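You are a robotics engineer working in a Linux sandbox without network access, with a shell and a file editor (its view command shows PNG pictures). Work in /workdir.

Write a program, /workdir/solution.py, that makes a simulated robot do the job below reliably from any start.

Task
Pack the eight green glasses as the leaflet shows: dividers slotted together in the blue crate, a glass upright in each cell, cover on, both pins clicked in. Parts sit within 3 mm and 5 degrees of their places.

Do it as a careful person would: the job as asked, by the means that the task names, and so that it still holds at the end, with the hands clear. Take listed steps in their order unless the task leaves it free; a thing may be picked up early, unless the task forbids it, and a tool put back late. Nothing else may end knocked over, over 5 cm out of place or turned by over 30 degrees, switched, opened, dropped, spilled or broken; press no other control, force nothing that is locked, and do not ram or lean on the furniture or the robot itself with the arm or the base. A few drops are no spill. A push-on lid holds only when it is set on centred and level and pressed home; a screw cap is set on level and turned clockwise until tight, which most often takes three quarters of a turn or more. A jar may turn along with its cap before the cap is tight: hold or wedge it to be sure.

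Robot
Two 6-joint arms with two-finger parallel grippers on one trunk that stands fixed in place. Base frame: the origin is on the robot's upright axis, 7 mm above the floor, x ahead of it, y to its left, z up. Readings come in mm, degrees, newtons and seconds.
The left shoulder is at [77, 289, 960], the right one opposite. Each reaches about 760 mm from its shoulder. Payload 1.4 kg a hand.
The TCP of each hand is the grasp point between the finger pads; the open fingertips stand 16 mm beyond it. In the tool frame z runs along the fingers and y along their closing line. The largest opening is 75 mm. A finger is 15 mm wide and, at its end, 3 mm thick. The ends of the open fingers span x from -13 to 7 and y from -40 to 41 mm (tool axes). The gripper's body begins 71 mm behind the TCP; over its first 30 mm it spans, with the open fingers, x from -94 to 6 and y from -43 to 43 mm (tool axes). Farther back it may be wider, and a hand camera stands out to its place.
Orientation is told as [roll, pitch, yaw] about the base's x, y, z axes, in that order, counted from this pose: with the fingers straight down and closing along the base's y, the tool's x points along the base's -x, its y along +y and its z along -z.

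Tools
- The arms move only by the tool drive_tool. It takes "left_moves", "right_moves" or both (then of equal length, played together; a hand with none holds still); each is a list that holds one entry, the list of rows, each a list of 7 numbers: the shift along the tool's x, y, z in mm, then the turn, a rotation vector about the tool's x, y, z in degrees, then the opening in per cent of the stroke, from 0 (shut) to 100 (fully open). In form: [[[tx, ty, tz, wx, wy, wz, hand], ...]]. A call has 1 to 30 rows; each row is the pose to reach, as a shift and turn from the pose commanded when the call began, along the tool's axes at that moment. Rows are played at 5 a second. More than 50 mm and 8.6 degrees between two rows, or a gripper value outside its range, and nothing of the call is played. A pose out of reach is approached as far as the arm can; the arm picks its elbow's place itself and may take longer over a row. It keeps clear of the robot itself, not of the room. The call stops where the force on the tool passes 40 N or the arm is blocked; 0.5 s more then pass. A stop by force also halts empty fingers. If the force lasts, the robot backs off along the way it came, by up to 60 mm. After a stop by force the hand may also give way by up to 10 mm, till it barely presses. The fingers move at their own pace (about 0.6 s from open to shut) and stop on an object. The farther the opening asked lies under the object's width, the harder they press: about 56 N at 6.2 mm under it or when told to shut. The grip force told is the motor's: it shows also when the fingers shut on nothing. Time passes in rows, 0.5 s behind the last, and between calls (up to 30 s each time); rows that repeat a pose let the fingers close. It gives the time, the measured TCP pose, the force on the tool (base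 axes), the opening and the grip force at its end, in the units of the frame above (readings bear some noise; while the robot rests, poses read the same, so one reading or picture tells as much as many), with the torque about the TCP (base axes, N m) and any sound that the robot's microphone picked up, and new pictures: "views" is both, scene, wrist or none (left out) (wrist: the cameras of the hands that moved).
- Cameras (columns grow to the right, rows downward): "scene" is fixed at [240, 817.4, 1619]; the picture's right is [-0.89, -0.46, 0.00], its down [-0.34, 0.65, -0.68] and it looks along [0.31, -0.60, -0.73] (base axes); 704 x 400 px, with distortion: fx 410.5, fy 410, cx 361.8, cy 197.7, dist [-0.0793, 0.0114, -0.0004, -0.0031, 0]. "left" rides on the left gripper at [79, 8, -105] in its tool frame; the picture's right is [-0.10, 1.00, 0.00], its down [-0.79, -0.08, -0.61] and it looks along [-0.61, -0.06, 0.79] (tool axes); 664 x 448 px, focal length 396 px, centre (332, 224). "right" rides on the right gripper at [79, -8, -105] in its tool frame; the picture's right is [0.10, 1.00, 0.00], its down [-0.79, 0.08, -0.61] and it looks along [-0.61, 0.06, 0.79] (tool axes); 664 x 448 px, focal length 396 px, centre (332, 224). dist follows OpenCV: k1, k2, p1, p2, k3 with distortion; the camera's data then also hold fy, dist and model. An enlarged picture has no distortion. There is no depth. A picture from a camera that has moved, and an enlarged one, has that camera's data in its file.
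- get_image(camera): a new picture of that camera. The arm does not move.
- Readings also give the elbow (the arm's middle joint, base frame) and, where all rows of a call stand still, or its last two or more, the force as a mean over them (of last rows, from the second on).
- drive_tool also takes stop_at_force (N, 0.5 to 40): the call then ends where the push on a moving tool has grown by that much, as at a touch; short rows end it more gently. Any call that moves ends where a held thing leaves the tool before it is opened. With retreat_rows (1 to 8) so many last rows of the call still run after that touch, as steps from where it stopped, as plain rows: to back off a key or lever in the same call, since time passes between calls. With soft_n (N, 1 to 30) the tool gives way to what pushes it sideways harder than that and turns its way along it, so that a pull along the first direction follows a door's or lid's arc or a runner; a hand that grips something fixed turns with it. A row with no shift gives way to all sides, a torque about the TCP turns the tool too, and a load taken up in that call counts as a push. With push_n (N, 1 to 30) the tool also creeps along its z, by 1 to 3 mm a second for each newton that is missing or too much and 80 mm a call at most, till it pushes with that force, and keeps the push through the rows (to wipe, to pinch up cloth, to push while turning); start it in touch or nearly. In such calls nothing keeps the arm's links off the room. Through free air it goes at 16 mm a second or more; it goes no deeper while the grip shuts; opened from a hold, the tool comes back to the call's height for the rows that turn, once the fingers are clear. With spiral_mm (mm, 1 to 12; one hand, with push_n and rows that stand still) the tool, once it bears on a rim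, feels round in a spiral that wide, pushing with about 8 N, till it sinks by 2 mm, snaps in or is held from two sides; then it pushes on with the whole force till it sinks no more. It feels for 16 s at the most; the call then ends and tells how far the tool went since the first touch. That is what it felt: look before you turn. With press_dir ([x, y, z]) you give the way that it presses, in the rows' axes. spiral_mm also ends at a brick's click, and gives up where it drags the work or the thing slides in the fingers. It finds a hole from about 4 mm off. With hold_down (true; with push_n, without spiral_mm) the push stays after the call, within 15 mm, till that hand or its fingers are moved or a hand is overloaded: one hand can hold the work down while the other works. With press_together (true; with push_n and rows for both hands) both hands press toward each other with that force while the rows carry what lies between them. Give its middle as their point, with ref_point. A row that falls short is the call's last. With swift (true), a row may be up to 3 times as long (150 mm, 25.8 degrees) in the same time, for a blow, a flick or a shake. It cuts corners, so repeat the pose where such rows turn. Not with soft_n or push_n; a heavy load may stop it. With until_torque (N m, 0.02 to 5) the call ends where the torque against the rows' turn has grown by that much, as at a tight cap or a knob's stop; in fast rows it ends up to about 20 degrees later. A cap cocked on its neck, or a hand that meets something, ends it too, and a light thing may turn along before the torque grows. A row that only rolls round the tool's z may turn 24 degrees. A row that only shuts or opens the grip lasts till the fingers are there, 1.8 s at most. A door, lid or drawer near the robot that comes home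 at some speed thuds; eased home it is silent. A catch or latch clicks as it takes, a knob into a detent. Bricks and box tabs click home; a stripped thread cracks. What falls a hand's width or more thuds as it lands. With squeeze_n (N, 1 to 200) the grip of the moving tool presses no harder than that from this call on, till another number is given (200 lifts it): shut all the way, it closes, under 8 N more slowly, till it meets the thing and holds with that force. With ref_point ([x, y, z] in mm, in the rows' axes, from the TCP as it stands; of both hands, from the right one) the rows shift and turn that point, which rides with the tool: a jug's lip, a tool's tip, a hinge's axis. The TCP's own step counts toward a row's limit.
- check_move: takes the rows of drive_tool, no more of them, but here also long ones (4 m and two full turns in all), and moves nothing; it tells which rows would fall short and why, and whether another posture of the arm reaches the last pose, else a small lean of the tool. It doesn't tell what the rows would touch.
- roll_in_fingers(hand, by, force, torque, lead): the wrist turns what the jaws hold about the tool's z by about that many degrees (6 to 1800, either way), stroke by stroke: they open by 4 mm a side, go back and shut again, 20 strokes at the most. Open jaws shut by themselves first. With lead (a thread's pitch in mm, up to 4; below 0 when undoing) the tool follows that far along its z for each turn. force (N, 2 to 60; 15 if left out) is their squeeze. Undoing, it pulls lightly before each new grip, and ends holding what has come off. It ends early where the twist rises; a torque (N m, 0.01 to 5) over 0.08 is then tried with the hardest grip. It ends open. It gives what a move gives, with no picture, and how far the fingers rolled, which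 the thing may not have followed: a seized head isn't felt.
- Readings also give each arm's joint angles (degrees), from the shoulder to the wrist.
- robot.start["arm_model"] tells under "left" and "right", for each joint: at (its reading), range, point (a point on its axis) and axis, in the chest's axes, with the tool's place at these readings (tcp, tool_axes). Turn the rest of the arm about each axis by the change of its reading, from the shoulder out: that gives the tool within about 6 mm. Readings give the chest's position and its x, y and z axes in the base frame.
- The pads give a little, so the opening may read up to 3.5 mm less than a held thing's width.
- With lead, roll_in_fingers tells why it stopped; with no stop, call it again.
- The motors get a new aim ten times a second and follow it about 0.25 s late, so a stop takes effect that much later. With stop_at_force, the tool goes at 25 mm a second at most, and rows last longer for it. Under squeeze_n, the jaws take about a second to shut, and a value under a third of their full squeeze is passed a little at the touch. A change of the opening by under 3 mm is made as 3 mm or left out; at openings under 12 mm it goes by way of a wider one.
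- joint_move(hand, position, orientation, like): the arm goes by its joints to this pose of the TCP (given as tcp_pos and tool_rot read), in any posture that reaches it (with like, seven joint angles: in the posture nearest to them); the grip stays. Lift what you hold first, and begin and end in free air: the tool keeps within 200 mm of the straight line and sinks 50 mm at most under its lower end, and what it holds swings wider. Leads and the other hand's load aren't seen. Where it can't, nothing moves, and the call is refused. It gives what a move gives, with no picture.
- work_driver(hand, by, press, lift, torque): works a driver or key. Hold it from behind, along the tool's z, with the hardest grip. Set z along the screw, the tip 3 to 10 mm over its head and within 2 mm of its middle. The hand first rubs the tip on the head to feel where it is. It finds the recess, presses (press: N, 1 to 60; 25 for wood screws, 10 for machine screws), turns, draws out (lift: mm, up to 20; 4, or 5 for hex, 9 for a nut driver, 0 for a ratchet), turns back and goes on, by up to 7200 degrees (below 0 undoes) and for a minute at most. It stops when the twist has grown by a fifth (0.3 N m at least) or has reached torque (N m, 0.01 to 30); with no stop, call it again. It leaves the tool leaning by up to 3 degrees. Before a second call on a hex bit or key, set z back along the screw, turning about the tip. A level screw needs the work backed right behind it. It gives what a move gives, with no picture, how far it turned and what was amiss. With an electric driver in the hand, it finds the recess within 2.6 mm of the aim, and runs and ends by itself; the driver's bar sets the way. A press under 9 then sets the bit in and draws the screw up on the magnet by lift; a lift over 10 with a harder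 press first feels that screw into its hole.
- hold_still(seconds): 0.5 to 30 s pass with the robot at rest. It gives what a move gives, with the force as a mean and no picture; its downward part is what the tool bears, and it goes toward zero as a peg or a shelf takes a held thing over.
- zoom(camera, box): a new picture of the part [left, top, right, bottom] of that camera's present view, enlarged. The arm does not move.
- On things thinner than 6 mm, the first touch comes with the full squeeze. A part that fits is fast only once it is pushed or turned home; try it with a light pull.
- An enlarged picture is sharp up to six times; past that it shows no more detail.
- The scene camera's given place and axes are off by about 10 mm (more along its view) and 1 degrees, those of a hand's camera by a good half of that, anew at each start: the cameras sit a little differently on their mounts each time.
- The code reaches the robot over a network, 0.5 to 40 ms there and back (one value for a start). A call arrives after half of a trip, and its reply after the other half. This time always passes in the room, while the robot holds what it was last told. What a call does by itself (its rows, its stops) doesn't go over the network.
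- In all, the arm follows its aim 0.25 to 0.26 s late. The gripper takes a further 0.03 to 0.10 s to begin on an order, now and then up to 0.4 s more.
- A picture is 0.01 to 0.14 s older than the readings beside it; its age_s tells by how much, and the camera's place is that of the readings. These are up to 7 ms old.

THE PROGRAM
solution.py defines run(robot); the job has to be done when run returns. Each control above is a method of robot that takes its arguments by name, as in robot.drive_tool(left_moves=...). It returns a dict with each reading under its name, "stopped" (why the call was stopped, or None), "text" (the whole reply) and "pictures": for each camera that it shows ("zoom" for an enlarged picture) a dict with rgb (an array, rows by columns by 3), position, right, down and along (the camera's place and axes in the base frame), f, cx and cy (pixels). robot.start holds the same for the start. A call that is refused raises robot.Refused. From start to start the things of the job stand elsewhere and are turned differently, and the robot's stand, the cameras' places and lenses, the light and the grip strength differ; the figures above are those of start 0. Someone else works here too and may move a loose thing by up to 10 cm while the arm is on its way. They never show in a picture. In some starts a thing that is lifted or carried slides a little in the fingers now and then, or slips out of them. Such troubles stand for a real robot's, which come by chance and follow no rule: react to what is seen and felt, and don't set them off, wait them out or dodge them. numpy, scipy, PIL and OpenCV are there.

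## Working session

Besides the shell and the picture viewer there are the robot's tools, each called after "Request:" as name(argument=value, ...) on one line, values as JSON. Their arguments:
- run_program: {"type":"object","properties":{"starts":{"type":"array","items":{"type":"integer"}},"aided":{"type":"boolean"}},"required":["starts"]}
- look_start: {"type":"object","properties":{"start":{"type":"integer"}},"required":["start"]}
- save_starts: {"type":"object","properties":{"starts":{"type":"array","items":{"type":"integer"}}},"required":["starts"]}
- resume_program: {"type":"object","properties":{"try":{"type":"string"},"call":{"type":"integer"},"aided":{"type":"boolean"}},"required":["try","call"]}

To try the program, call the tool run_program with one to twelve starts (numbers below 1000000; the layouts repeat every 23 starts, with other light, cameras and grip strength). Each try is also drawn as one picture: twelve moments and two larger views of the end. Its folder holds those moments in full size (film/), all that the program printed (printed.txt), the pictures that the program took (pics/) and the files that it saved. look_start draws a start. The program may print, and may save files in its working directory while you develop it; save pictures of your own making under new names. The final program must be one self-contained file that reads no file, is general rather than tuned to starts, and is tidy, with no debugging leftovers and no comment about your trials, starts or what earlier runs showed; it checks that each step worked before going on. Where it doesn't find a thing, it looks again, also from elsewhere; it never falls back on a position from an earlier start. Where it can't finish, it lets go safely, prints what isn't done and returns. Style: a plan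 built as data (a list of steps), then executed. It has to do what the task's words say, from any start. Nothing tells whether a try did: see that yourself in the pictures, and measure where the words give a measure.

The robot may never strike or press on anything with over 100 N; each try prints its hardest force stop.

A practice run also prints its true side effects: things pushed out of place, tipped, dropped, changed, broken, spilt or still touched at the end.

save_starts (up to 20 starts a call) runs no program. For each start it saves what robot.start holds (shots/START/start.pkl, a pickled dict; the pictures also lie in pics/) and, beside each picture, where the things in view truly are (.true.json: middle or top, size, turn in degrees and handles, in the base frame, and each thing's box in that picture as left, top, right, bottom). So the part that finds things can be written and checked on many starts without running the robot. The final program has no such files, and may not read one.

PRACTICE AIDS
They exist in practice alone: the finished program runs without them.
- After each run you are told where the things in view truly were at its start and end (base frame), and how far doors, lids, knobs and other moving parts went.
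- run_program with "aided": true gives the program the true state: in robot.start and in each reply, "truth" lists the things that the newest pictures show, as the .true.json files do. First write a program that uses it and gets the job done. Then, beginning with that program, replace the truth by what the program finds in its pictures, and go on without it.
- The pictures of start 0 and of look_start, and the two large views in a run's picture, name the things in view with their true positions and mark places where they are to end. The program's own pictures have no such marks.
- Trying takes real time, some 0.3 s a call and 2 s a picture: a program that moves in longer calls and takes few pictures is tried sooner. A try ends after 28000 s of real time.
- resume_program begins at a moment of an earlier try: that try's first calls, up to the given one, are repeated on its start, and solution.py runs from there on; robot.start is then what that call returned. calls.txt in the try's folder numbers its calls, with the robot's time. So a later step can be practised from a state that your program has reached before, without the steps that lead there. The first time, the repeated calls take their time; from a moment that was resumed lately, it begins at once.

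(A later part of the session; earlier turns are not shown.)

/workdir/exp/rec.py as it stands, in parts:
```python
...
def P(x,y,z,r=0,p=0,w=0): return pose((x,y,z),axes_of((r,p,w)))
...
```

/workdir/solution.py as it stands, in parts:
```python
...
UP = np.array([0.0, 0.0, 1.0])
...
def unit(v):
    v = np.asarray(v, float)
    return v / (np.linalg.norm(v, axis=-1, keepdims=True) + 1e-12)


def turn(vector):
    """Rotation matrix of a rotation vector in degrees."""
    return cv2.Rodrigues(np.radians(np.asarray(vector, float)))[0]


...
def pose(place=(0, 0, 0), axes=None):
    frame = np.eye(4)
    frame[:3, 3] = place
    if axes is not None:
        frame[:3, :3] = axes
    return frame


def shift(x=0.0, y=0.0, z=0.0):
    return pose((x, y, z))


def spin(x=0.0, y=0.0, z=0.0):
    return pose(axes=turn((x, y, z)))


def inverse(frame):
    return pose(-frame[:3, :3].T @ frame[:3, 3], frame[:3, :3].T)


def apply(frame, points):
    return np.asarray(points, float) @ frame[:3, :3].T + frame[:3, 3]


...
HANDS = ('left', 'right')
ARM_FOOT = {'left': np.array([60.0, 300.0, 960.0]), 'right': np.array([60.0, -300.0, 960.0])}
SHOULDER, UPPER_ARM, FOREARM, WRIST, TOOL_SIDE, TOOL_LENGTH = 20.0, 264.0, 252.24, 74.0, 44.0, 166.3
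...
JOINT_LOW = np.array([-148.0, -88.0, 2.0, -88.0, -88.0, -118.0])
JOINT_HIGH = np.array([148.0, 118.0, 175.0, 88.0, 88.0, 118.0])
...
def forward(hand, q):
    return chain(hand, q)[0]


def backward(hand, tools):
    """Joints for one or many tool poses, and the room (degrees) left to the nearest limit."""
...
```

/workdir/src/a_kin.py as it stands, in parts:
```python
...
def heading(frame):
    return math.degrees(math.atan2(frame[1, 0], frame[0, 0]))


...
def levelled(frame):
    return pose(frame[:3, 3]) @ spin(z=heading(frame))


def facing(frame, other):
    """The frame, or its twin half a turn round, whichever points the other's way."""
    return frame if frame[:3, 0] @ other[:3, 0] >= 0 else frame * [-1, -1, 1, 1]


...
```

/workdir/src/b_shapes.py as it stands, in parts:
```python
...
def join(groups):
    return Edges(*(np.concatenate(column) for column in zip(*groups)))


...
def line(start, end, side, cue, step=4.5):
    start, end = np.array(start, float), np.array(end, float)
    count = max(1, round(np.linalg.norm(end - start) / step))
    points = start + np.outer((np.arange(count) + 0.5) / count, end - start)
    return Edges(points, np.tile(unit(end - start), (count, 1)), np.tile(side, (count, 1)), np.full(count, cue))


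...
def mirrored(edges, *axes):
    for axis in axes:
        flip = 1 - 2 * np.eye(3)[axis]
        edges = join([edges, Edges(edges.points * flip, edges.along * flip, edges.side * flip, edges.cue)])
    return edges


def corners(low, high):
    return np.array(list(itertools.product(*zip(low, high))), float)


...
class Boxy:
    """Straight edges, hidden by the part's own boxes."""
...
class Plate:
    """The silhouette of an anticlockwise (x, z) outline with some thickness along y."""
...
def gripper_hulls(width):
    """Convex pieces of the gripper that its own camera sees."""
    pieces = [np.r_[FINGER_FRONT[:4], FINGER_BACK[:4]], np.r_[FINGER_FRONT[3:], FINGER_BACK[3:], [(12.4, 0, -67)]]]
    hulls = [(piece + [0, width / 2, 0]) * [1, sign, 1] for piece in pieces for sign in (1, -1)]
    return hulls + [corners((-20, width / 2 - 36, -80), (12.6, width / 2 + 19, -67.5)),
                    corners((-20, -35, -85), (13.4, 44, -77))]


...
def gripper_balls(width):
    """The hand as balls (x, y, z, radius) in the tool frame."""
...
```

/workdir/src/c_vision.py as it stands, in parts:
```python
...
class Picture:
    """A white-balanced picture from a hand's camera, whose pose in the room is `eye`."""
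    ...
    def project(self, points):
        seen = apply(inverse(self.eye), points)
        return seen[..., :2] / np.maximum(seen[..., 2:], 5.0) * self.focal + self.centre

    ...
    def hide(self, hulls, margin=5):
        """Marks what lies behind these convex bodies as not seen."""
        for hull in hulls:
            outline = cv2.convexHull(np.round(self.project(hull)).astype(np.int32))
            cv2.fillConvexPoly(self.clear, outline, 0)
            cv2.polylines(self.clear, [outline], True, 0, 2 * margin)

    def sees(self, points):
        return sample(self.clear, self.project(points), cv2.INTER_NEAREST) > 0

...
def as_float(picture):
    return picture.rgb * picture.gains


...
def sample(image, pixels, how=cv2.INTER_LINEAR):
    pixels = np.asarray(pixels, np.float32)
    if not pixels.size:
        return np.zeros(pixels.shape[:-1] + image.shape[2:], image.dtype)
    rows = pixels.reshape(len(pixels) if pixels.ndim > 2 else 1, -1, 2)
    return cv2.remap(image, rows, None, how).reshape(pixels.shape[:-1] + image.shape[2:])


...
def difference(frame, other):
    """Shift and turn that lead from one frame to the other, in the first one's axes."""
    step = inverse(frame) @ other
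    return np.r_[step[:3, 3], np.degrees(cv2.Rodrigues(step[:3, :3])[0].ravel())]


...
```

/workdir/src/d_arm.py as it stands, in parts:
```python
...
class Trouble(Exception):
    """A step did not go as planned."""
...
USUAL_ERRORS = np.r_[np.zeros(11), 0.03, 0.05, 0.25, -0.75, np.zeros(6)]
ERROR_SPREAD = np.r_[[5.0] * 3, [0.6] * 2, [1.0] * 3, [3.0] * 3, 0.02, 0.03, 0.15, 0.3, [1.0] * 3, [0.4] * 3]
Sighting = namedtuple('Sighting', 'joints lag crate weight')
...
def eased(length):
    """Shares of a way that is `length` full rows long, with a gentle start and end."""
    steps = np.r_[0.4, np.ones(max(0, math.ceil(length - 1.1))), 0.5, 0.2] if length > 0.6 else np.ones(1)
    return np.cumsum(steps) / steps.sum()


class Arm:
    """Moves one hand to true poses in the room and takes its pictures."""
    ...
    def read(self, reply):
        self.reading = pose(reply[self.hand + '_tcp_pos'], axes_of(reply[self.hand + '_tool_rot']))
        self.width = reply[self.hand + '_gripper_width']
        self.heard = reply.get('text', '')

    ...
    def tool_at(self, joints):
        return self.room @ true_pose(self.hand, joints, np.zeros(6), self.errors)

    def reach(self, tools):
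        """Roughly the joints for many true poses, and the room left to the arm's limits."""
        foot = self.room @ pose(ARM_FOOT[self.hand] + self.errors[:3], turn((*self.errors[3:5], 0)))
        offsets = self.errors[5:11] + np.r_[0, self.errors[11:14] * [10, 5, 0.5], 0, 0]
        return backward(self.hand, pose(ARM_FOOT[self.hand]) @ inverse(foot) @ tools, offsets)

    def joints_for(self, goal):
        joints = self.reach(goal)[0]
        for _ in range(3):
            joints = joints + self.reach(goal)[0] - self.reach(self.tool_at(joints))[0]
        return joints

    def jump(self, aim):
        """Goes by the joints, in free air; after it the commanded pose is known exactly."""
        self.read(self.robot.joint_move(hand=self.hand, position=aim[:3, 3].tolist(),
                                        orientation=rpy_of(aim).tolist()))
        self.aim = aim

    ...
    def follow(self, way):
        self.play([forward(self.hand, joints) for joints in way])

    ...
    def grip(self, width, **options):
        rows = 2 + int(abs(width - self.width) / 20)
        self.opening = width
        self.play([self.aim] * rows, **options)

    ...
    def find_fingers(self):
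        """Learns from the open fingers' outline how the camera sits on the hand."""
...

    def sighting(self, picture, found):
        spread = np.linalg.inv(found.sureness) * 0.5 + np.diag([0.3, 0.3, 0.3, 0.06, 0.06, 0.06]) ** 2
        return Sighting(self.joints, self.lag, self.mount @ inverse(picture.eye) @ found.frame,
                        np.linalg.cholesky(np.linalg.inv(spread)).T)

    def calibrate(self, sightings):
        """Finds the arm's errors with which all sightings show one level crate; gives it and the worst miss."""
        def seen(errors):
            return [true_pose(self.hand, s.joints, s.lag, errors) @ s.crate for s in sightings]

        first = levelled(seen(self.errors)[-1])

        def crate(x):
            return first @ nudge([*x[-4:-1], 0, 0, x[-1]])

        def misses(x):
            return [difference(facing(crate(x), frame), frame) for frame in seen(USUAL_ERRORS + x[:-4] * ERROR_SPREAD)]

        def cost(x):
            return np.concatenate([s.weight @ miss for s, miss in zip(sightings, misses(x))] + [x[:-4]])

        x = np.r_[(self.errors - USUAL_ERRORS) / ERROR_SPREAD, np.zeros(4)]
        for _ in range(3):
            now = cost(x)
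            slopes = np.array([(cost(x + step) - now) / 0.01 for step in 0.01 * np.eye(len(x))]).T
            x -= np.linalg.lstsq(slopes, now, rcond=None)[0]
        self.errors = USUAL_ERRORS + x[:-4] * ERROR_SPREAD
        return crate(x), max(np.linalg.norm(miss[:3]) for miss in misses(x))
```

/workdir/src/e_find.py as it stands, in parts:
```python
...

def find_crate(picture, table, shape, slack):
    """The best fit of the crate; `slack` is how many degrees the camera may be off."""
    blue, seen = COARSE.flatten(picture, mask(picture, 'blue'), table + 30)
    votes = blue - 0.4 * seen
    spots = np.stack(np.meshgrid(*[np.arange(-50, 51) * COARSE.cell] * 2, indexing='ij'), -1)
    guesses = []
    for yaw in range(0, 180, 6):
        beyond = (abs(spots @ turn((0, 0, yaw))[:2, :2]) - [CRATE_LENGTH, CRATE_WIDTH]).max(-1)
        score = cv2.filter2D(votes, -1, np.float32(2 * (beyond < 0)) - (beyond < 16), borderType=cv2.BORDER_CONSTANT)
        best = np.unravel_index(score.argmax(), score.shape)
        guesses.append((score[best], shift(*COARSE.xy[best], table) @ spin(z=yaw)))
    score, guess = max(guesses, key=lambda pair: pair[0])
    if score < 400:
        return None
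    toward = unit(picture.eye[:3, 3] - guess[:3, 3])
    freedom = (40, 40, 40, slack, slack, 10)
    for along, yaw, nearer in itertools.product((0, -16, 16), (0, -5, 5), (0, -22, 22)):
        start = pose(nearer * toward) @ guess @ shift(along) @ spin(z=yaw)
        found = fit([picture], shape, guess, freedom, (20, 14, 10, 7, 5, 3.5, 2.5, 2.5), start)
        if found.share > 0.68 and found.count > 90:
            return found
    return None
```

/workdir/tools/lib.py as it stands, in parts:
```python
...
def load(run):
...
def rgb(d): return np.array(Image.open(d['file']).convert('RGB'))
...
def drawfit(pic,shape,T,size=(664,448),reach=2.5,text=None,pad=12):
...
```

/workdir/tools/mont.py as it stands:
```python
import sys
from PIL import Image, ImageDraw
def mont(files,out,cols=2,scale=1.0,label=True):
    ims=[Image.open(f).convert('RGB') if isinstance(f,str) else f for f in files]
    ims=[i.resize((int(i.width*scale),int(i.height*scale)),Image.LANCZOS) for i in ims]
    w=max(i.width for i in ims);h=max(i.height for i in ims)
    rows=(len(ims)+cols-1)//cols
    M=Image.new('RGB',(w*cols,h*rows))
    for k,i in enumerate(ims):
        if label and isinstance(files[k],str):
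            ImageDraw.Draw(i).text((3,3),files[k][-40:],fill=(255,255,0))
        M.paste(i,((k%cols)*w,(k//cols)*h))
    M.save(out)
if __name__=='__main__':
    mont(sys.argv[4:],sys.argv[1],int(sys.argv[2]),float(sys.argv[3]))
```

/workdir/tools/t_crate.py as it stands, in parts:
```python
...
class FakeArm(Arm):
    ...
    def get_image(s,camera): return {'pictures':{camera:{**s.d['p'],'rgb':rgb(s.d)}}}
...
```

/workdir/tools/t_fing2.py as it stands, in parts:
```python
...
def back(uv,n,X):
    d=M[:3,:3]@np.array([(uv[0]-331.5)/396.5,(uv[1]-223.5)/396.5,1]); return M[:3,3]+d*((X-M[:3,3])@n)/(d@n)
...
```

View /workdir/view/a.png

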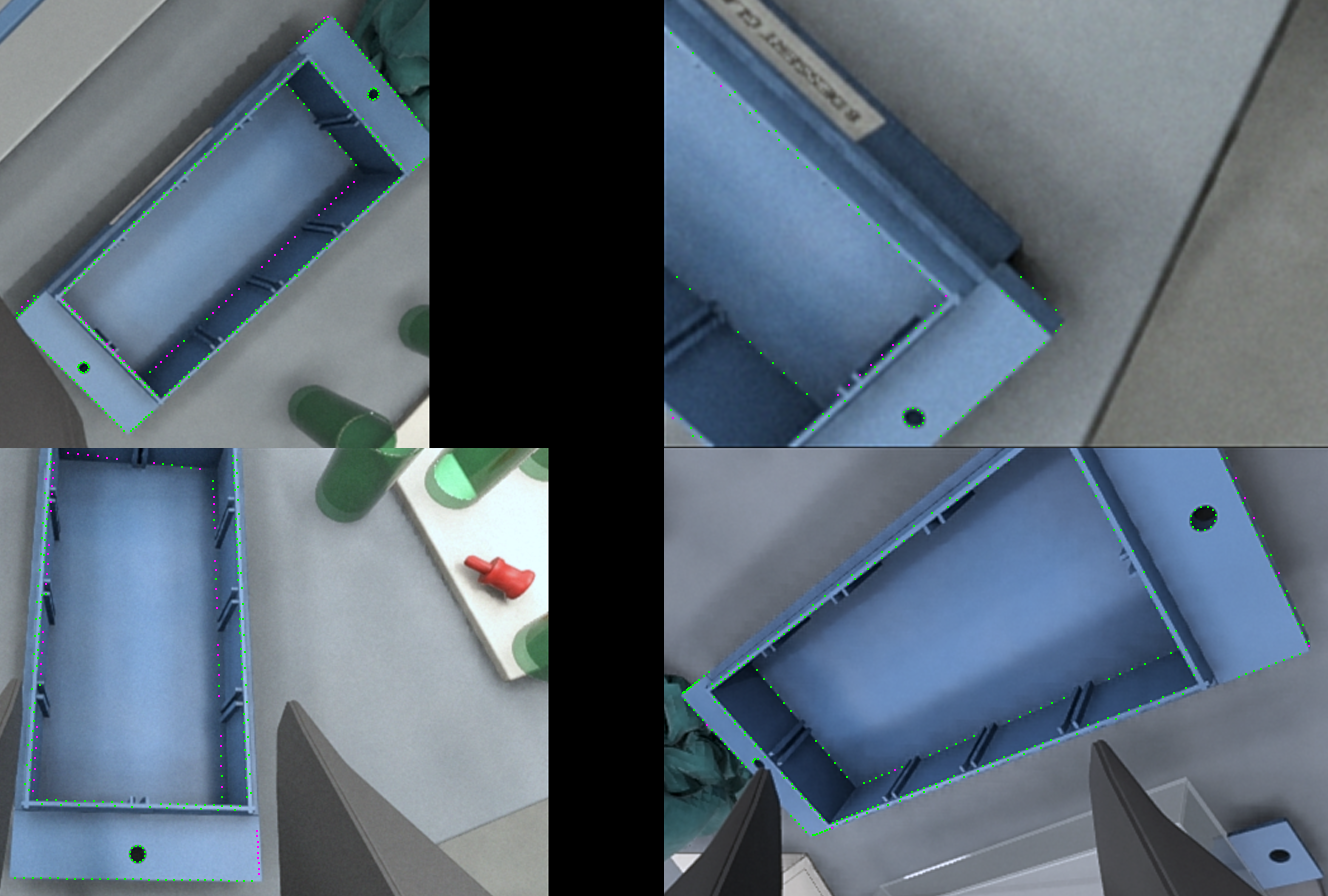

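```bash
cd /workdir && python - <<'EOF'
s=open('src/d_arm.py').read()
s=s.replace('''one level crate; gives it and the worst miss."""''','''one level crate; gives it and their misses."""''')
s=s.replace('''            x -= np.linalg.lstsq(slopes, now, rcond=None)[0]
''','''            trust = np.ones(len(now))
            if robust:
                trust[:6 * len(sightings)] = np.repeat(1 / np.hypot(1, lengths(now) / 5), 6)
            x -= np.linalg.lstsq(slopes * trust[:, None], now * trust, rcond=None)[0]
''')
s=s.replace('''        x = np.r_[(self.errors - USUAL_ERRORS) / ERROR_SPREAD, np.zeros(4)]
        for _ in range(3):''','''        def lengths(costs):
            return np.linalg.norm(costs[:6 * len(sightings)].reshape(-1, 6), axis=1)

        x = np.r_[(self.errors - USUAL_ERRORS) / ERROR_SPREAD, np.zeros(4)]
        for robust in (False, False, True, True):''')
s=s.replace('''max(np.linalg.norm(miss[:3]) for miss in misses(x))''','lengths(cost(x))')
open('src/d_arm.py','w').write(s)
s=open('src/e_find.py').read()
i=s.index("    for along, yaw, nearer")
s=s[:i]+'''    starts = (pose(nearer * toward) @ guess @ shift(along) @ spin(z=yaw)
              for yaw, nearer, along in itertools.product((0, -5, 5), (0, -22, 22), (0, -18, 18)))
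    found = best_fit((fit([picture], shape, guess, freedom, (20, 14, 10, 7, 5, 3.5, 2.5, 2.5), start)
                      for start in starts), 0.86)
    return found if found.share > 0.72 and found.count > 90 else None
'''
s=s.replace('''def find_crate(''','''def best_fit(fits, enough):
    """The best of these fits, or the first that is good enough."""
    best = None
    for found in fits:
        if best is None or found.share > best.share:
            best = found
        if best.share > enough:
            break
    return best


def find_crate(''')
open('src/e_find.py','w').write(s)
EOF
cat > src/f_bench.py <<'EOF'

# ---------------------------------------------------------------- the bench and the ways over it

Block = namedtuple('Block', 'frame half round')


def block(frame, low, high, is_round=False):
    low, high = np.array(low, float), np.array(high, float)
    return Block(frame @ pose((low + high) / 2), (high - low) / 2, is_round)


ROBOT_TOP = block(np.eye(4), (-100, -495, 800), (128, 495, 895))


def gaps(blocks, balls):
    """For each group of balls (x, y, z, radius), its distance from the nearest block."""
    points, least = balls[..., :3], np.full(balls.shape[:-1], 200.0)
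    low, high = points.reshape(-1, 3).min(0), points.reshape(-1, 3).max(0)
    for frame, half, is_round in blocks:
        if (np.maximum(low - frame[:3, 3], frame[:3, 3] - high) > abs(frame[:3, :3]) @ half + 80).any():
            continue
        beyond = abs((points - frame[:3, 3]) @ frame[:3, :3])
        if is_round:
            beyond[..., 0], beyond[..., 1] = np.hypot(beyond[..., 0], beyond[..., 1]), 0
        beyond -= half
        least = np.minimum(least, np.sqrt((np.maximum(beyond, 0) ** 2).sum(-1)) + np.minimum(beyond.max(-1), 0))
    return (least - balls[..., 3]).min(-1)


def hand_balls(hand, tools, width, carried=None):
    """The balls of hand and wrist, and of what is carried, at many tool poses."""
    local = gripper_balls(round(width))
    if carried is not None:
        local = np.r_[local, carried]
    points = np.einsum('nij,mj->nmi', tools[:, :3, :3], local[:, :3]) + tools[:, None, :3, 3]
    palm = tools[:, :3, 3] - TOOL_SIDE * tools[:, :3, 0] - TOOL_LENGTH * tools[:, :3, 2]
    motor = palm - 62 * unit(np.cross(np.cross(UP, palm - ARM_FOOT[hand]), tools[:, :3, 2]))
    radii = np.tile(np.r_[local[:, 3], 38.0], (len(tools), 1))
    return np.concatenate([np.concatenate([points, motor[:, None]], 1), radii[..., None]], -1)


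class Bench:
    """What is known of the table and the things on it."""

    def __init__(self):
        self.table = ARM_FOOT['left'][2] - 220.0  # only to aim the first looks; then it is measured
        self.things = []
        self.clutter = []
        self.unseen(480.0)

    def unseen(self, middle):
        """Until the things are found, the hands keep well over the table and away from its back."""
        level = shift(z=self.table)
        self.clutter = [block(level, (150, -900, 0), (1000, 900, 95)),
                        block(level, (middle + 170, -900, 0), (1200, 900, 330))]

    def of(self, *kinds):
        return [thing for thing in self.things if thing.kind in kinds]

    def blocks(self, skip=()):
        solid = [ROBOT_TOP, block(shift(z=self.table), (150, -1000, -40), (1200, 1000, 0))] + self.clutter
        for thing in self.things:
            if thing not in skip:
                solid += [block(thing.frame, *part) for part in thing.kind.bulk]
        return solid

    def clearance(self, arm, tools, width=None, skip=()):
        carried = None
        if arm.held and arm.held not in skip:
            points = apply(arm.hold, arm.held.kind.hull)
            carried = np.c_[points, np.zeros(len(points))]
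        balls = hand_balls(arm.hand, tools, arm.width if width is None else width, carried)
        return gaps(self.blocks((*skip, arm.held)), balls)

    def travel(self, arm, goal):
        """Takes the hand to a true pose, in an arc over whatever is in the way."""
        start, end = backward(arm.hand, arm.aim)[0], arm.joints_for(goal)
        time = np.linspace(0, 1, 41)[:, None]
        options = []
        for arc in (0, 4, 9, 15, 23):
            share = np.clip((time - 0.1) / 0.8, 0, 1) if arc else time
            rise = np.sin(np.pi / 2 * np.clip(3 * np.minimum(time, 1 - time), 0, 1))
            way = start + (end - start) * share ** 2 * (3 - 2 * share) + arc * rise * [0, -1, 0, 1, 0, 0]
            way = np.clip(way, np.minimum(JOINT_LOW, np.minimum(start, end)), np.maximum(JOINT_HIGH, np.maximum(start, end)))
            tools = np.array([arm.tool_at(joints) for joints in way])
            free = self.clearance(arm, tools)
            gone = np.r_[0, np.cumsum(np.linalg.norm(np.diff(tools[:, :3, 3], axis=0), axis=1))]
            wanted = np.minimum(22, np.minimum(free[0] + 0.3 * gone, free[-1] + 0.3 * (gone[-1] - gone)) - 3)
            options.append(((wanted - free).max(), arc, way, tools))
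            if options[-1][0] <= 0:
                break
        _, _, way, tools = min(options, key=lambda option: option[0] + 0.1 * option[1])
        steps = np.array([difference(a, b) for a, b in zip(tools, tools[1:])])
        rows = np.maximum(np.linalg.norm(steps[:, :3], axis=1) / (30 if arm.held else 42),
                          np.linalg.norm(steps[:, 3:], axis=1) / 8)
        rows = np.r_[0, np.cumsum(rows + 1e-6)]
        self.last_way = way
        arm.follow([[np.interp(share * rows[-1], rows, joint) for joint in way.T] for share in eased(rows[-1])]
                   + [end])

    def views(self, arm, points, distances, direction=UP, leans=(0, 12, 24, 36), pixel=(0, -95)):
        """Free tool poses that look at the points: the poses, their joints, the share seen and the lean."""
        target = np.mean(points, 0)
        sight = unit([*pixel, 396.0])
        aiming = pose(axes=Rotation.align_vectors([-UP], [sight])[0].as_matrix()) @ inverse(arm.mount)
        base = pose(target, Rotation.align_vectors([unit(direction)], [UP])[0].as_matrix())
        rolls = np.array([spin(z=roll) for roll in range(0, 360, 15)])
        seats = [(lean, base @ spin(z=around) @ spin(y=lean) @ shift(z=distance)) for distance in distances
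                 for lean in leans for around in range(0, 360, 45 if lean else 360)]
        tools = np.concatenate([seat @ rolls @ aiming for _, seat in seats])
        lean = np.repeat([lean for lean, _ in seats], len(rolls))
        joints, room = arm.reach(tools)
        good = np.flatnonzero((room > 4) & (abs(joints[:, 0]) < 95) & (joints[:, 1] > -25) & (joints[:, 2] < 140))
        if len(good):
            good = good[self.clearance(arm, tools[good]) > 22]
        blank = Picture({'rgb': np.zeros((448, 664, 3), np.uint8), 'f': 396.0, 'cx': 332, 'cy': 224}, arm.mount, 1)
        blank.hide(gripper_hulls(arm.width) + ([apply(arm.hold, arm.held.kind.hull)] if arm.held else []), 12)
        blank.clear[:14] = 0
        local = np.einsum('nmj,nji->nmi', points - tools[good, None, :3, 3], tools[good, :3, :3])
        return tools[good], joints[good], blank.sees(local).mean(-1), lean[good]

    def look(self, arm, points, distances, direction=UP, **options):
        """A picture of the points from the handiest place that shows them well."""
        tools, joints, share, lean = self.views(arm, points, distances, direction, **options)
        if not len(tools):
            raise Trouble(f'the {arm.hand} hand finds no place to look from')
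        self.travel(arm, tools[np.argmin(0.3 * lean - 60 * share + 0.08 * abs(joints - arm.joints).max(1))])
        return arm.picture()
EOF
sed -i '/self.last_way/d' src/f_bench.py
cat > src/g_job.py <<'EOF'

# ---------------------------------------------------------------- getting to know the scene

CRATE_POINTS = np.array([(x, y, LEDGE) for x in np.linspace(-1, 1, 7) * CRATE_LENGTH for y in (-CRATE_WIDTH, CRATE_WIDTH)])
REST = {'left': forward('left', [75, 5, 100, 75, 0, 0]), 'right': forward('right', [-75, 5, 100, 75, 0, 0])}


class Job:
    def __init__(self, robot):
        self.robot = robot
        self.arms = {hand: Arm(robot, hand) for hand in HANDS}
        self.bench = Bench()
        self.busy = None

    def use(self, hand):
        """The arm that works next; the other one goes to rest."""
        arm = self.arms[hand]
        if self.busy not in (None, arm):
            self.rest(self.busy)
        self.busy = arm
        return arm

    def rest(self, arm):
        self.bench.travel(arm, arm.tool_at(backward(arm.hand, REST[arm.hand])[0]))
        self.busy = None

    def wake(self):
        for arm in self.arms.values():
            arm.jump(arm.reading)
            self.rest(arm)

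    def search_crate(self, arm, near=None):
        spots = [(450, 0), (450, 220), (450, -220), (350, 0), (560, 0), (400, 400), (400, -400)]
        for x, y in ([] if near is None else [near[:2, 3]]) + spots:
            picture = self.bench.look(arm, apply(shift(x, y, self.bench.table) @ spin(z=90), CRATE_POINTS), (430,))
            found = find_crate(picture, self.bench.table, EMPTY_CRATE, 6)
            if found:
                return picture, found
        raise Trouble('the crate is not to be seen')

    def calibrate(self, arm, near=None):
        """Looks at the crate from many sides to learn where this hand and its camera truly are."""
        picture, found = self.search_crate(arm, near)
        fingers, sightings, visited = False, [], []
        for _ in range(30):
            if found:
                seen = inverse(picture.eye) @ found.frame
                fingers = fingers or arm.find_fingers()
                crate = levelled(found.frame)
            if found and fingers:
                sightings.append(arm.sighting(seen, found.sureness))
                crate, misses = arm.calibrate(sightings)
                if len(sightings) > 5 and misses.max() > 9:
                    del sightings[misses.argmax()]
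                elif len(sightings) == 10:
                    return crate
            visited.append(arm.joints)
            tools, joints, share, _ = self.bench.views(arm, apply(crate, CRATE_POINTS), (250, 310, 380),
                                                       leans=(0, 15, 30, 42))
            novelty = np.min([np.linalg.norm((joints - old) * [2, 1, 0.7, 1, 1, 0.4], axis=1) for old in visited], 0)
            merit = novelty + 150 * np.minimum(share, 0.85) - 0.25 * abs(joints - arm.joints).max(1)
            self.bench.travel(arm, tools[merit.argmax()])
            picture = arm.picture()
            found = fit([picture], EMPTY_CRATE, crate, (8, 8, 8, 2, 2, 2), (8, 5, 3.5, 2.5, 2.5))
            if found.share < 0.8:
                found = find_crate(picture, crate[2, 3], EMPTY_CRATE, 4)
        raise Trouble(f'the {arm.hand} arm could not be calibrated')
EOF
python - <<'EOF'
s=open('/workdir/src/d_arm.py').read()
i=s.index("    def sighting("); j=s.index("    def calibrate(")
s=s[:i]+'''    def sighting(self, seen, sureness):
        """A record of the crate's pose in the camera's frame, from where the arm is now."""
        spread = np.linalg.inv(sureness) * 0.5 + np.diag([0.3, 0.3, 0.3, 0.06, 0.06, 0.06]) ** 2
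        return Sighting(self.joints, self.lag, self.mount @ seen, np.linalg.cholesky(np.linalg.inv(spread)).T)

'''+s[j:]
open('/workdir/src/d_arm.py','w').write(s)
EOF
cat > exp/dev.py <<'EOF'


# ======== development harness (not part of the final program)
import pickle, time, sys, traceback
np.set_printoptions(precision=1,suppress=True,linewidth=220)
DEV=dict(pics=[],calls=[],truth=None,t=0.,n=0,marks=[])
def say(*a): print('[%d %.0fs p%d]'%(DEV['n'],DEV['t'],len(DEV['pics'])-1),*a,flush=True)
class Rec:
    def __init__(s,robot): s.r=robot; s.start=robot.start; s.Refused=robot.Refused; DEV['truth']=robot.start.get('truth')
    def __getattr__(s,name):
        def f(**kw):
            DEV['n']+=1
            try: r=getattr(s.r,name)(**kw)
            except s.Refused as e: say('REFUSED',name,e); raise
            DEV['t']=r.get('time_s',DEV['t'])
            if r.get('pictures'): DEV['truth']=r.get('truth')
            DEV['calls'].append((name,kw,{k:v for k,v in r.items() if k not in('pictures','truth')}))
            extra=[l for l in r.get('text','').split('\n') if l and not l.startswith(('time_s','left_','right_','chest'))]
            if name in('drive_tool','joint_move','hold_still') and (extra or r.get('stopped')): say('TEXT',name,r.get('stopped'),' | '.join(extra)[:300])
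            return r
        return f
_picture=Arm.picture
def _pic(self,box=None):
    p=_picture(self,box); p.k=len(DEV['pics'])
    DEV['pics'].append(dict(cam=self.hand if box is None else 'zoom',hand=self.hand,eye=p.eye.copy(),gains=p.gains,f=p.focal,c=p.centre,clear=cv2.imencode('.png',p.clear)[1],truth=DEV['truth'],
        tool=self.tool,hold=self.hold.copy(),held=self.held and self.held.kind.name,width=self.width,n=DEV['n'],t=DEV['t']))
    return p
Arm.picture=_pic
_cal=Arm.calibrate
def _calib(self,S):
    C,m=_cal(self,S)
    if len(S)>=10 or m.max()>9: say('cal',self.hand,C[:3,3],'%.1f'%heading(C),m,self.errors if len(S)>=10 else '')
    return C,m
Arm.calibrate=_calib
def true_things(name): return [t for t in DEV['truth'] or [] if name in t['name']]
_run=globals().get('run')
def run(robot):
    old=sys.stdout; sys.stdout=open('out.txt','w'); t=time.process_time()
    try: (globals().get('experiment') or _run)(Rec(robot))
    except Exception: traceback.print_exc(file=sys.stdout); print(traceback.format_exc()[-400:],file=old)
    finally:
        say('cpu %.0f'%(time.process_time()-t)); pickle.dump(DEV,open('dev.pkl','wb')); sys.stdout.close(); sys.stdout=old
EOF
cat > exp/e8.py <<'EOF'
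def experiment(R):
    J=Job(R); J.wake(); B=J.bench
    R.get_image(camera='scene'); TR=list(DEV['truth']); DEV['start_truth']=TR
    def TT(n): return [pose((*t['centre'][:2],t['foot_top_z'][0]),turn((0,0,t['yaw']))) for t in TR if n in t['name']]
    def zoom(arm,p,X,k):
        u=p.project(X); w,h=664/k,448/k; l=float(np.clip(u[0]-w/2,0,664-w)); t=float(np.clip(u[1]-h/2,0,448-h)); return arm.picture([l,t,l+w,t+h])
    def mark(n,p,T=None): DEV['marks'].append((n,p.k,T))
    for h in HANDS:
        A=J.use(h); C=J.calibrate(A); T=TT('blue glass')[0]; say(h,'crate error',difference(facing(T,C),C)); A.room=facing(T,C)@inverse(C); B.table=T[2,3]; B.unseen(T[0,3]+40)
        s=1 if h=='left' else -1
        A.grip(0)
        for dx,dy in ((-60,0),(-90,230),(70,230),(70,430),(-90,430)):
            mark('survey',B.look(A,np.array([[T[0,3]+dx,T[1,3]+s*dy,B.table]]),(440,),pixel=(0,-55)))
        A.grip(75)
        if h=='left':
            for n,T,pts,zs in (('long',TT('long div')[0],corners((-126,0,0),(126,0,40)),[(-110,0,25),(0,0,25),(64,0,25)]),('short',max(TT('short div'),key=lambda F:F[1,3]),corners((-58,0,0),(58,0,40)),[(0,0,20)]),
                               ('cover',TT('cover')[0],corners((-165,-66,0),(165,66,47)),[(0,0,55),(-150,0,0)]),('crate',T,CRATE_POINTS,[(0,-55,35),(-124,0,35)])):
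                for d in ((0,0,1),(-.2,.7,1)):
                    p=B.look(A,apply(T,pts),(260,330),d); mark(n,p,T)
                    for X in zs: mark(n+'z',zoom(A,p,apply(T,X),3.5),T)
        else:
            for T in TT('dessert')[:4]+TT('pin'):
                p=B.look(A,apply(T,corners((-25,-25,0),(25,25,66))),(230,280),(-.3,0,1)); mark('close',p,T); mark('closez',zoom(A,p,apply(T,(0,0,20)),2.5),T)
    J.rest(A)
EOF
cat > build.sh <<'EOF'
#!/bin/bash
# build.sh [extra files]: concatenates the sources into solution.py
cd /workdir; (for f in $(LC_ALL=C ls src/*.py); do cat $f; echo; done; cat /dev/null "$@") > solution.py; python -m py_compile solution.py && wc -l solution.py
EOF
chmod +x build.sh; ./build.sh exp/dev.py exp/e8.py; head -20 solution.py
```

```text
998 solution.py
"""Packs eight glasses: dividers into the crate, a glass into each cell, cover on, both pins in."""
import itertools
import math
from collections import namedtuple
from functools import lru_cache

import cv2
import numpy as np
from scipy import ndimage
from scipy.spatial.transform import Rotation


# ---------------------------------------------------------------- geometry

UP = np.array([0.0, 0.0, 1.0])
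FINGERS_DOWN = np.diag([-1.0, 1.0, -1.0])


def unit(v):
    v = np.asarray(v, float)
```

Request:
run_program(starts=[3], aided=true)

```text
start 3: the program ran to its end; ended at 160 s after 125 calls; force stops 0; side effects: none; picture: runs/013_start3/film.png
truly, at the start (base frame, mm): blue glass crate middle [387.0, 21.0, 766.0], turned 82.0 degrees; long divider middle [383.0, 391.0, 771.0], turned 7.0 degrees; short divider middle [453.0, 442.0, 771.0], turned 7.0 degrees; short divider middle [304.0, 425.0, 771.0], turned 7.0 degrees; short divider middle [374.0, 475.0, 771.0], turned 7.0 degrees; green dessert glass middle [551.0, -202.0, 784.0], turned -85.0 degrees; green dessert glass middle [576.0, -270.0, 784.0], turned 175.0 degrees; green dessert glass middle [619.0, -353.0, 780.0], turned -62.0 degrees; green dessert glass middle [471.0, -209.0, 784.0], turned -85.0 degrees; green dessert glass middle [477.0, -288.0, 784.0], turned -85.0 degrees; green dessert glass middle [484.0, -368.0, 784.0], turned -85.0 degrees; green dessert glass middle [391.0, -215.0, 784.0], turned -85.0 degrees; green dessert glass middle [358.0, -302.0, 784.0], turned -29.0 degrees; clear crate cover middle [394.0, 296.0, 783.0], turned 7.0 degrees; red locking pin middle [550.0, -349.0, 760.0], turned 12.0 degrees; red locking pin middle [348.0, -406.0, 760.0], turned -136.0 degrees
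truly, at the end (base frame, mm): blue glass crate middle [387.0, 21.0, 766.0], turned 82.0 degrees; long divider middle [383.0, 391.0, 771.0], turned 7.0 degrees; short divider middle [453.0, 442.0, 771.0], turned 7.0 degrees; short divider middle [304.0, 425.0, 771.0], turned 7.0 degrees; short divider middle [374.0, 475.0, 771.0], turned 7.0 degrees; green dessert glass middle [551.0, -202.0, 784.0], turned -85.0 degrees; green dessert glass middle [576.0, -270.0, 784.0], turned 175.0 degrees; green dessert glass middle [619.0, -353.0, 780.0], turned -62.0 degrees; green dessert glass middle [471.0, -209.0, 784.0], turned -85.0 degrees; green dessert glass middle [477.0, -288.0, 784.0], turned -85.0 degrees; green dessert glass middle [484.0, -368.0, 784.0], turned -85.0 degrees; green dessert glass middle [391.0, -215.0, 784.0], turned -85.0 degrees; green dessert glass middle [358.0, -302.0, 784.0], turned -29.0 degrees; clear crate cover middle [394.0, 296.0, 783.0], turned 7.0 degrees; red locking pin middle [550.0, -349.0, 760.0], turned 12.0 degrees; red locking pin middle [348.0, -406.0, 760.0], turned -136.0 degrees
```

```bash
cd /workdir && cut -c1-330 runs/013_start3/out.txt | head -20
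```

```text
[2 4s p-1] TEXT drive_tool None left joints allow a turn about the tool's z of: [120.0, -120.0]
[4 8s p-1] TEXT drive_tool None right joints allow a turn about the tool's z of: [120.0, -120.0]
[6 11s p-1] TEXT drive_tool None left joints allow a turn about the tool's z of: [200.0, -40.0]
[9 19s p1] TEXT drive_tool None left joints allow a turn about the tool's z of: [60.0, -180.0]
[10 21s p1] TEXT drive_tool None left joints allow a turn about the tool's z of: [30.0, -220.0]
[12 24s p2] TEXT drive_tool None left joints allow a turn about the tool's z of: [0.0, -240.0]
[14 27s p3] TEXT drive_tool None left joints allow a turn about the tool's z of: [20.0, -50.0]
[16 30s p4] TEXT drive_tool None left joints allow a turn about the tool's z of: [80.0, -160.0]
[18 34s p5] TEXT drive_tool None left joints allow a turn about the tool's z of: [210.0, -40.0]
[20 37s p6] TEXT drive_tool None left joints allow a turn about the tool's z of: [220.0, -20.0]
[22 41s p7] TEXT drive_tool None left joints allow a turn about the tool's z of: [140.0, -100.0]
[24 43s p8] TEXT drive_tool None left joints allow a turn about the tool's z of: [110.0, -130.0]
[26 48s p9] TEXT drive_tool None left joints allow a turn about the tool's z of: [40.0, -50.0]
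[27 48s p10] cal left [373.1  19.6 745.5] 81.6 [1.7 4.9 2.7 2.1 1.9 2.7 1.6 2.1 4.3 3. ] [-0.  -0.   0.   0.3 -0.6  0.   0.2  0.   3.   0.9  1.   0.   0.   0.4 -0.4  1.2  0.6 -0.6 -0.1  0.  -0.1]
[27 48s p10] left crate error [-3.3 13.6  2.5  0.   0.  -0.4]
[28 50s p10] TEXT drive_tool None left joints allow a turn about the tool's z of: [40.0, -50.0]
[29 52s p10] TEXT drive_tool None left joints allow a turn about the tool's z of: [20.0, -100.0]
[31 54s p11] TEXT drive_tool None left joints allow a turn about the tool's z of: [30.0, -220.0]
[33 56s p12] TEXT drive_tool None left joints allow a turn about the tool's z of: [10.0, -230.0]
[35 58s p13] TEXT drive_tool None left joints allow a turn about the tool's z of: [10.0, -230.0]
```

```bash
cd /workdir && sed -i "s/if l and not l.startswith(('time_s','left_','right_','chest'))/if l and not l.startswith(('time_s','left_','right_','chest')) and 'joints allow' not in l/" exp/dev.py; grep -v "joints allow" runs/013_start3/out.txt | cut -c1-300; cat >> tools/lib.py <<'EOF'
class Run:
    def __init__(s,run):
        s.run=run if '/' in run else sorted(glob.glob(f'runs/*_start{run}'))[-1]; s.D=pickle.load(open(s.run+'/dev.pkl','rb')); s.P=s.D['pics']
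        F={c:sorted(glob.glob(f'{s.run}/pics/*_{c}.png'),key=lambda f:int(os.path.basename(f).split('_')[0])) for c in ('left','right','zoom')}
        for c in F:
            mine=[d for d in s.P if d['cam']==c]
            fs=F[c][len(F[c])-len(mine):] if len(F[c])>=len(mine) else F[c][(c!='zoom'):]
            for d,f in zip(mine,fs): d['file']=f
    def pic(s,k):
        d=s.P[k]; p=Picture(dict(rgb=rgb(d),f=d['f'],cx=d['c'][0]+.5,cy=d['c'][1]+.5),d['eye'],d['gains']); p.clear=cv2.imdecode(d['clear'],0); p.d=d; p.k=k; return p
    def marks(s,n): return [(s.pic(k),T) for m,k,T in s.D['marks'] if m==n]
def plane(p,T,o,a,b,ra,rb,z,step=5):
    A,Bv=np.meshgrid(np.arange(*ra,1/z),np.arange(rb[1],rb[0],-1/z)); X=np.array(o)+A[...,None]*np.array(a)+Bv[...,None]*np.array(b)
    v=np.clip(sample(as_float(p),p.project(apply(T,X)),cv2.INTER_CUBIC),0,255).astype(np.uint8)
    for x in range(-(-int(ra[0])//step)*step,int(ra[1]),step):
        i=int(round((x-ra[0])*z))
        if x%(2*step)==0: cv2.putText(v,str(x),(i-10,10),0,.35,(0,255,255),1)
        for y in range(-(-int(rb[0])//step)*step,int(rb[1]),step):
            j=int(round((rb[1]-y)*z)); v[j:j+2,i:i+2]=(255,0,255)
            if y%(2*step)==0: cv2.putText(v,str(y),(0,j+4),0,.35,(0,255,255),1)
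    return Image.fromarray(v)
EOF
python - <<'EOF'
import sys; sys.path.insert(0,'tools')
from lib import *
R=Run('3');ims=[]
for n,L in (('long',126),('short',58)):
    sh=Plate([(-L,0),(L,0),(L,40),(-L,40)],1.5,YELLOW); ps=R.marks(n)
    for p,T in ps:
        f=fit([p],sh,T,(5,5,5,1,1,3),(8,5,3,2.5));print(n,f.share,difference(T,f.frame))
    Z=R.marks(n+'z')
    if n=='long': ims+=[plane(Z[3][0],f.frame,(0,1.5,0),(1,0,0),UP,(-135,-55),(-3,47),8),plane(Z[4][0],f.frame,(0,1.5,0),(1,0,0),UP,(-10,72),(-3,47),8)]
    else: ims+=[plane(Z[1][0],f.frame,(0,1.5,0),(1,0,0),UP,(-65,17),(-5,45),8),drawfit(p,sh,f.frame,(660,400))]
mont(ims,'view/a.png',2)
EOF
```

```text
[27 48s p10] cal left [373.1  19.6 745.5] 81.6 [1.7 4.9 2.7 2.1 1.9 2.7 1.6 2.1 4.3 3. ] [-0.  -0.   0.   0.3 -0.6  0.   0.2  0.   3.   0.9  1.   0.   0.   0.4 -0.4  1.2  0.6 -0.6 -0.1  0.  -0.1]
[27 48s p10] left crate error [-3.3 13.6  2.5  0.   0.  -0.4]
[94 127s p50] cal right [398.3  18.9 742.5] 81.4 [3.7 3.2 2.2 2.2 1.1 1.4 1.2 2.5 6.6 3.2] [-0.  -0.   0.  -0.4 -1.   0.   0.1  0.3 -2.8  1.   1.1  0.   0.   0.3 -0.6  1.2  0.1 -1.3 -0.3 -0.4  0. ]
[94 127s p50] right crate error [ -0.5 -11.4  -0.5   0.    0.   -0.6]
[125 160s p67] cpu 5
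long 1.0 [ 0.17  2.2  -2.28  1.91  0.03 -0.13]
long 0.8642857142857143 [-0.44  1.17  0.73  0.76 -0.19 -0.07]
short 0.54 [-1.31  0.12  0.58 -0.   -0.03 -0.26]
short 0.8555555555555555 [-1.72  0.29 -2.06 -2.57 -0.4   0.11]
```

View /workdir/view/a.png

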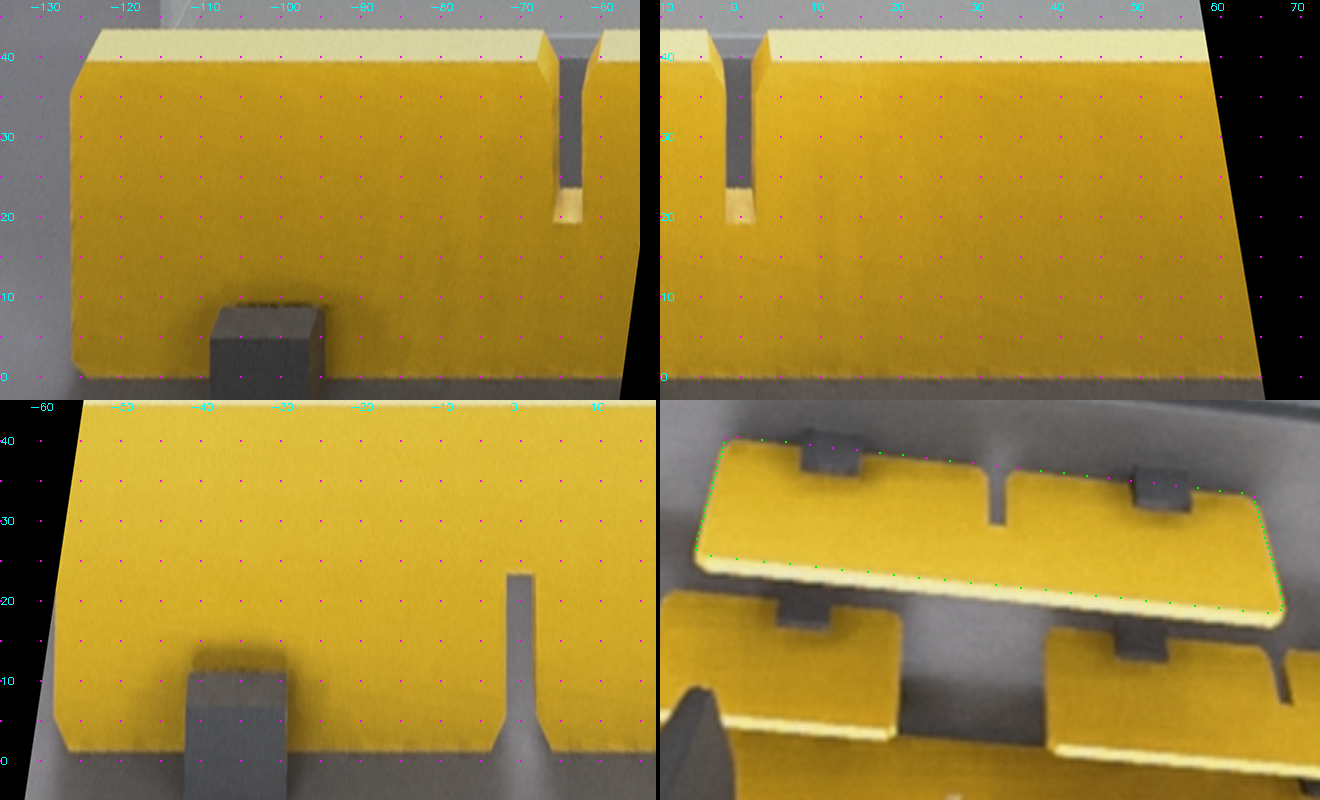

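```bash
cd /workdir && python - <<'EOF'
import sys; sys.path.insert(0,'tools')
from lib import *
R=Run('3');ims=[]
L,W,H=133.5,66.3,47
E=mirrored(join([line((0,W,H),(L,W,H),UP,ANY),line((L,0,H),(L,W,H),UP,ANY),line((0,W,0),(L,W,0),UP,ANY),line((165.5,0,3),(165.5,22,3),(-1,0,0),BLUE,2)]),0,1)
sh=Boxy(E,np.array([[(-L,-W,0),(L,W,H)]]))
ps=R.marks('cover');T=ps[0][1]
f=fit([p for p,_ in ps],sh,T,(5,5,1,.3,.3,3),(8,5,3,2.5));print(f.share,difference(T,f.frame));T=f.frame
Z=[p for p,_ in R.marks('coverz')];X,Y=(1,0,0),(0,1,0)
print([apply(inverse(T),p.eye[:3,3]) for p,_ in ps])
ims+=[drawfit(ps[1][0],sh,T,(660,380)),plane(Z[0],T,(0,0,65),X,Y,(-47,47),(-27,27),7),plane(Z[2],T,(0,7.5,0),X,UP,(-47,47),(35,89),7),plane(Z[1],T,(0,0,3),X,Y,(-190,-96),(-27,27),7)]
ps=R.marks('crate');f=fit([ps[1][0]],EMPTY_CRATE,ps[0][1],(5,5,5,1,1,3),(8,5,3,2.5));Z=[p for p,_ in R.marks('cratez')];print(apply(inverse(f.frame),ps[1][0].eye[:3,3]))
ims+=[plane(Z[3],f.frame,(-121.4,0,0),Y,UP,(-33,33),(15,53),10)]
f=fit([ps[0][0]],EMPTY_CRATE,ps[0][1],(5,5,5,1,1,3),(8,5,3,2.5));ims+=[plane(Z[0],f.frame,(0,0,42),X,Y,(-10,72),(-75,-28),8)];print(apply(inverse(f.frame),ps[0][0].eye[:3,3]))
mont(ims,'view/a.png',2)
EOF
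```

```text
0.5399568034557235 [ 0.46  0.34 -0.86 -0.39  0.27 -0.15]
[array([ -0.76,  -1.5 , 352.68]), array([-30.9 , 188.08, 291.72])]
[176.46  78.09 302.21]
[-64.03  -7.88 358.45]
```

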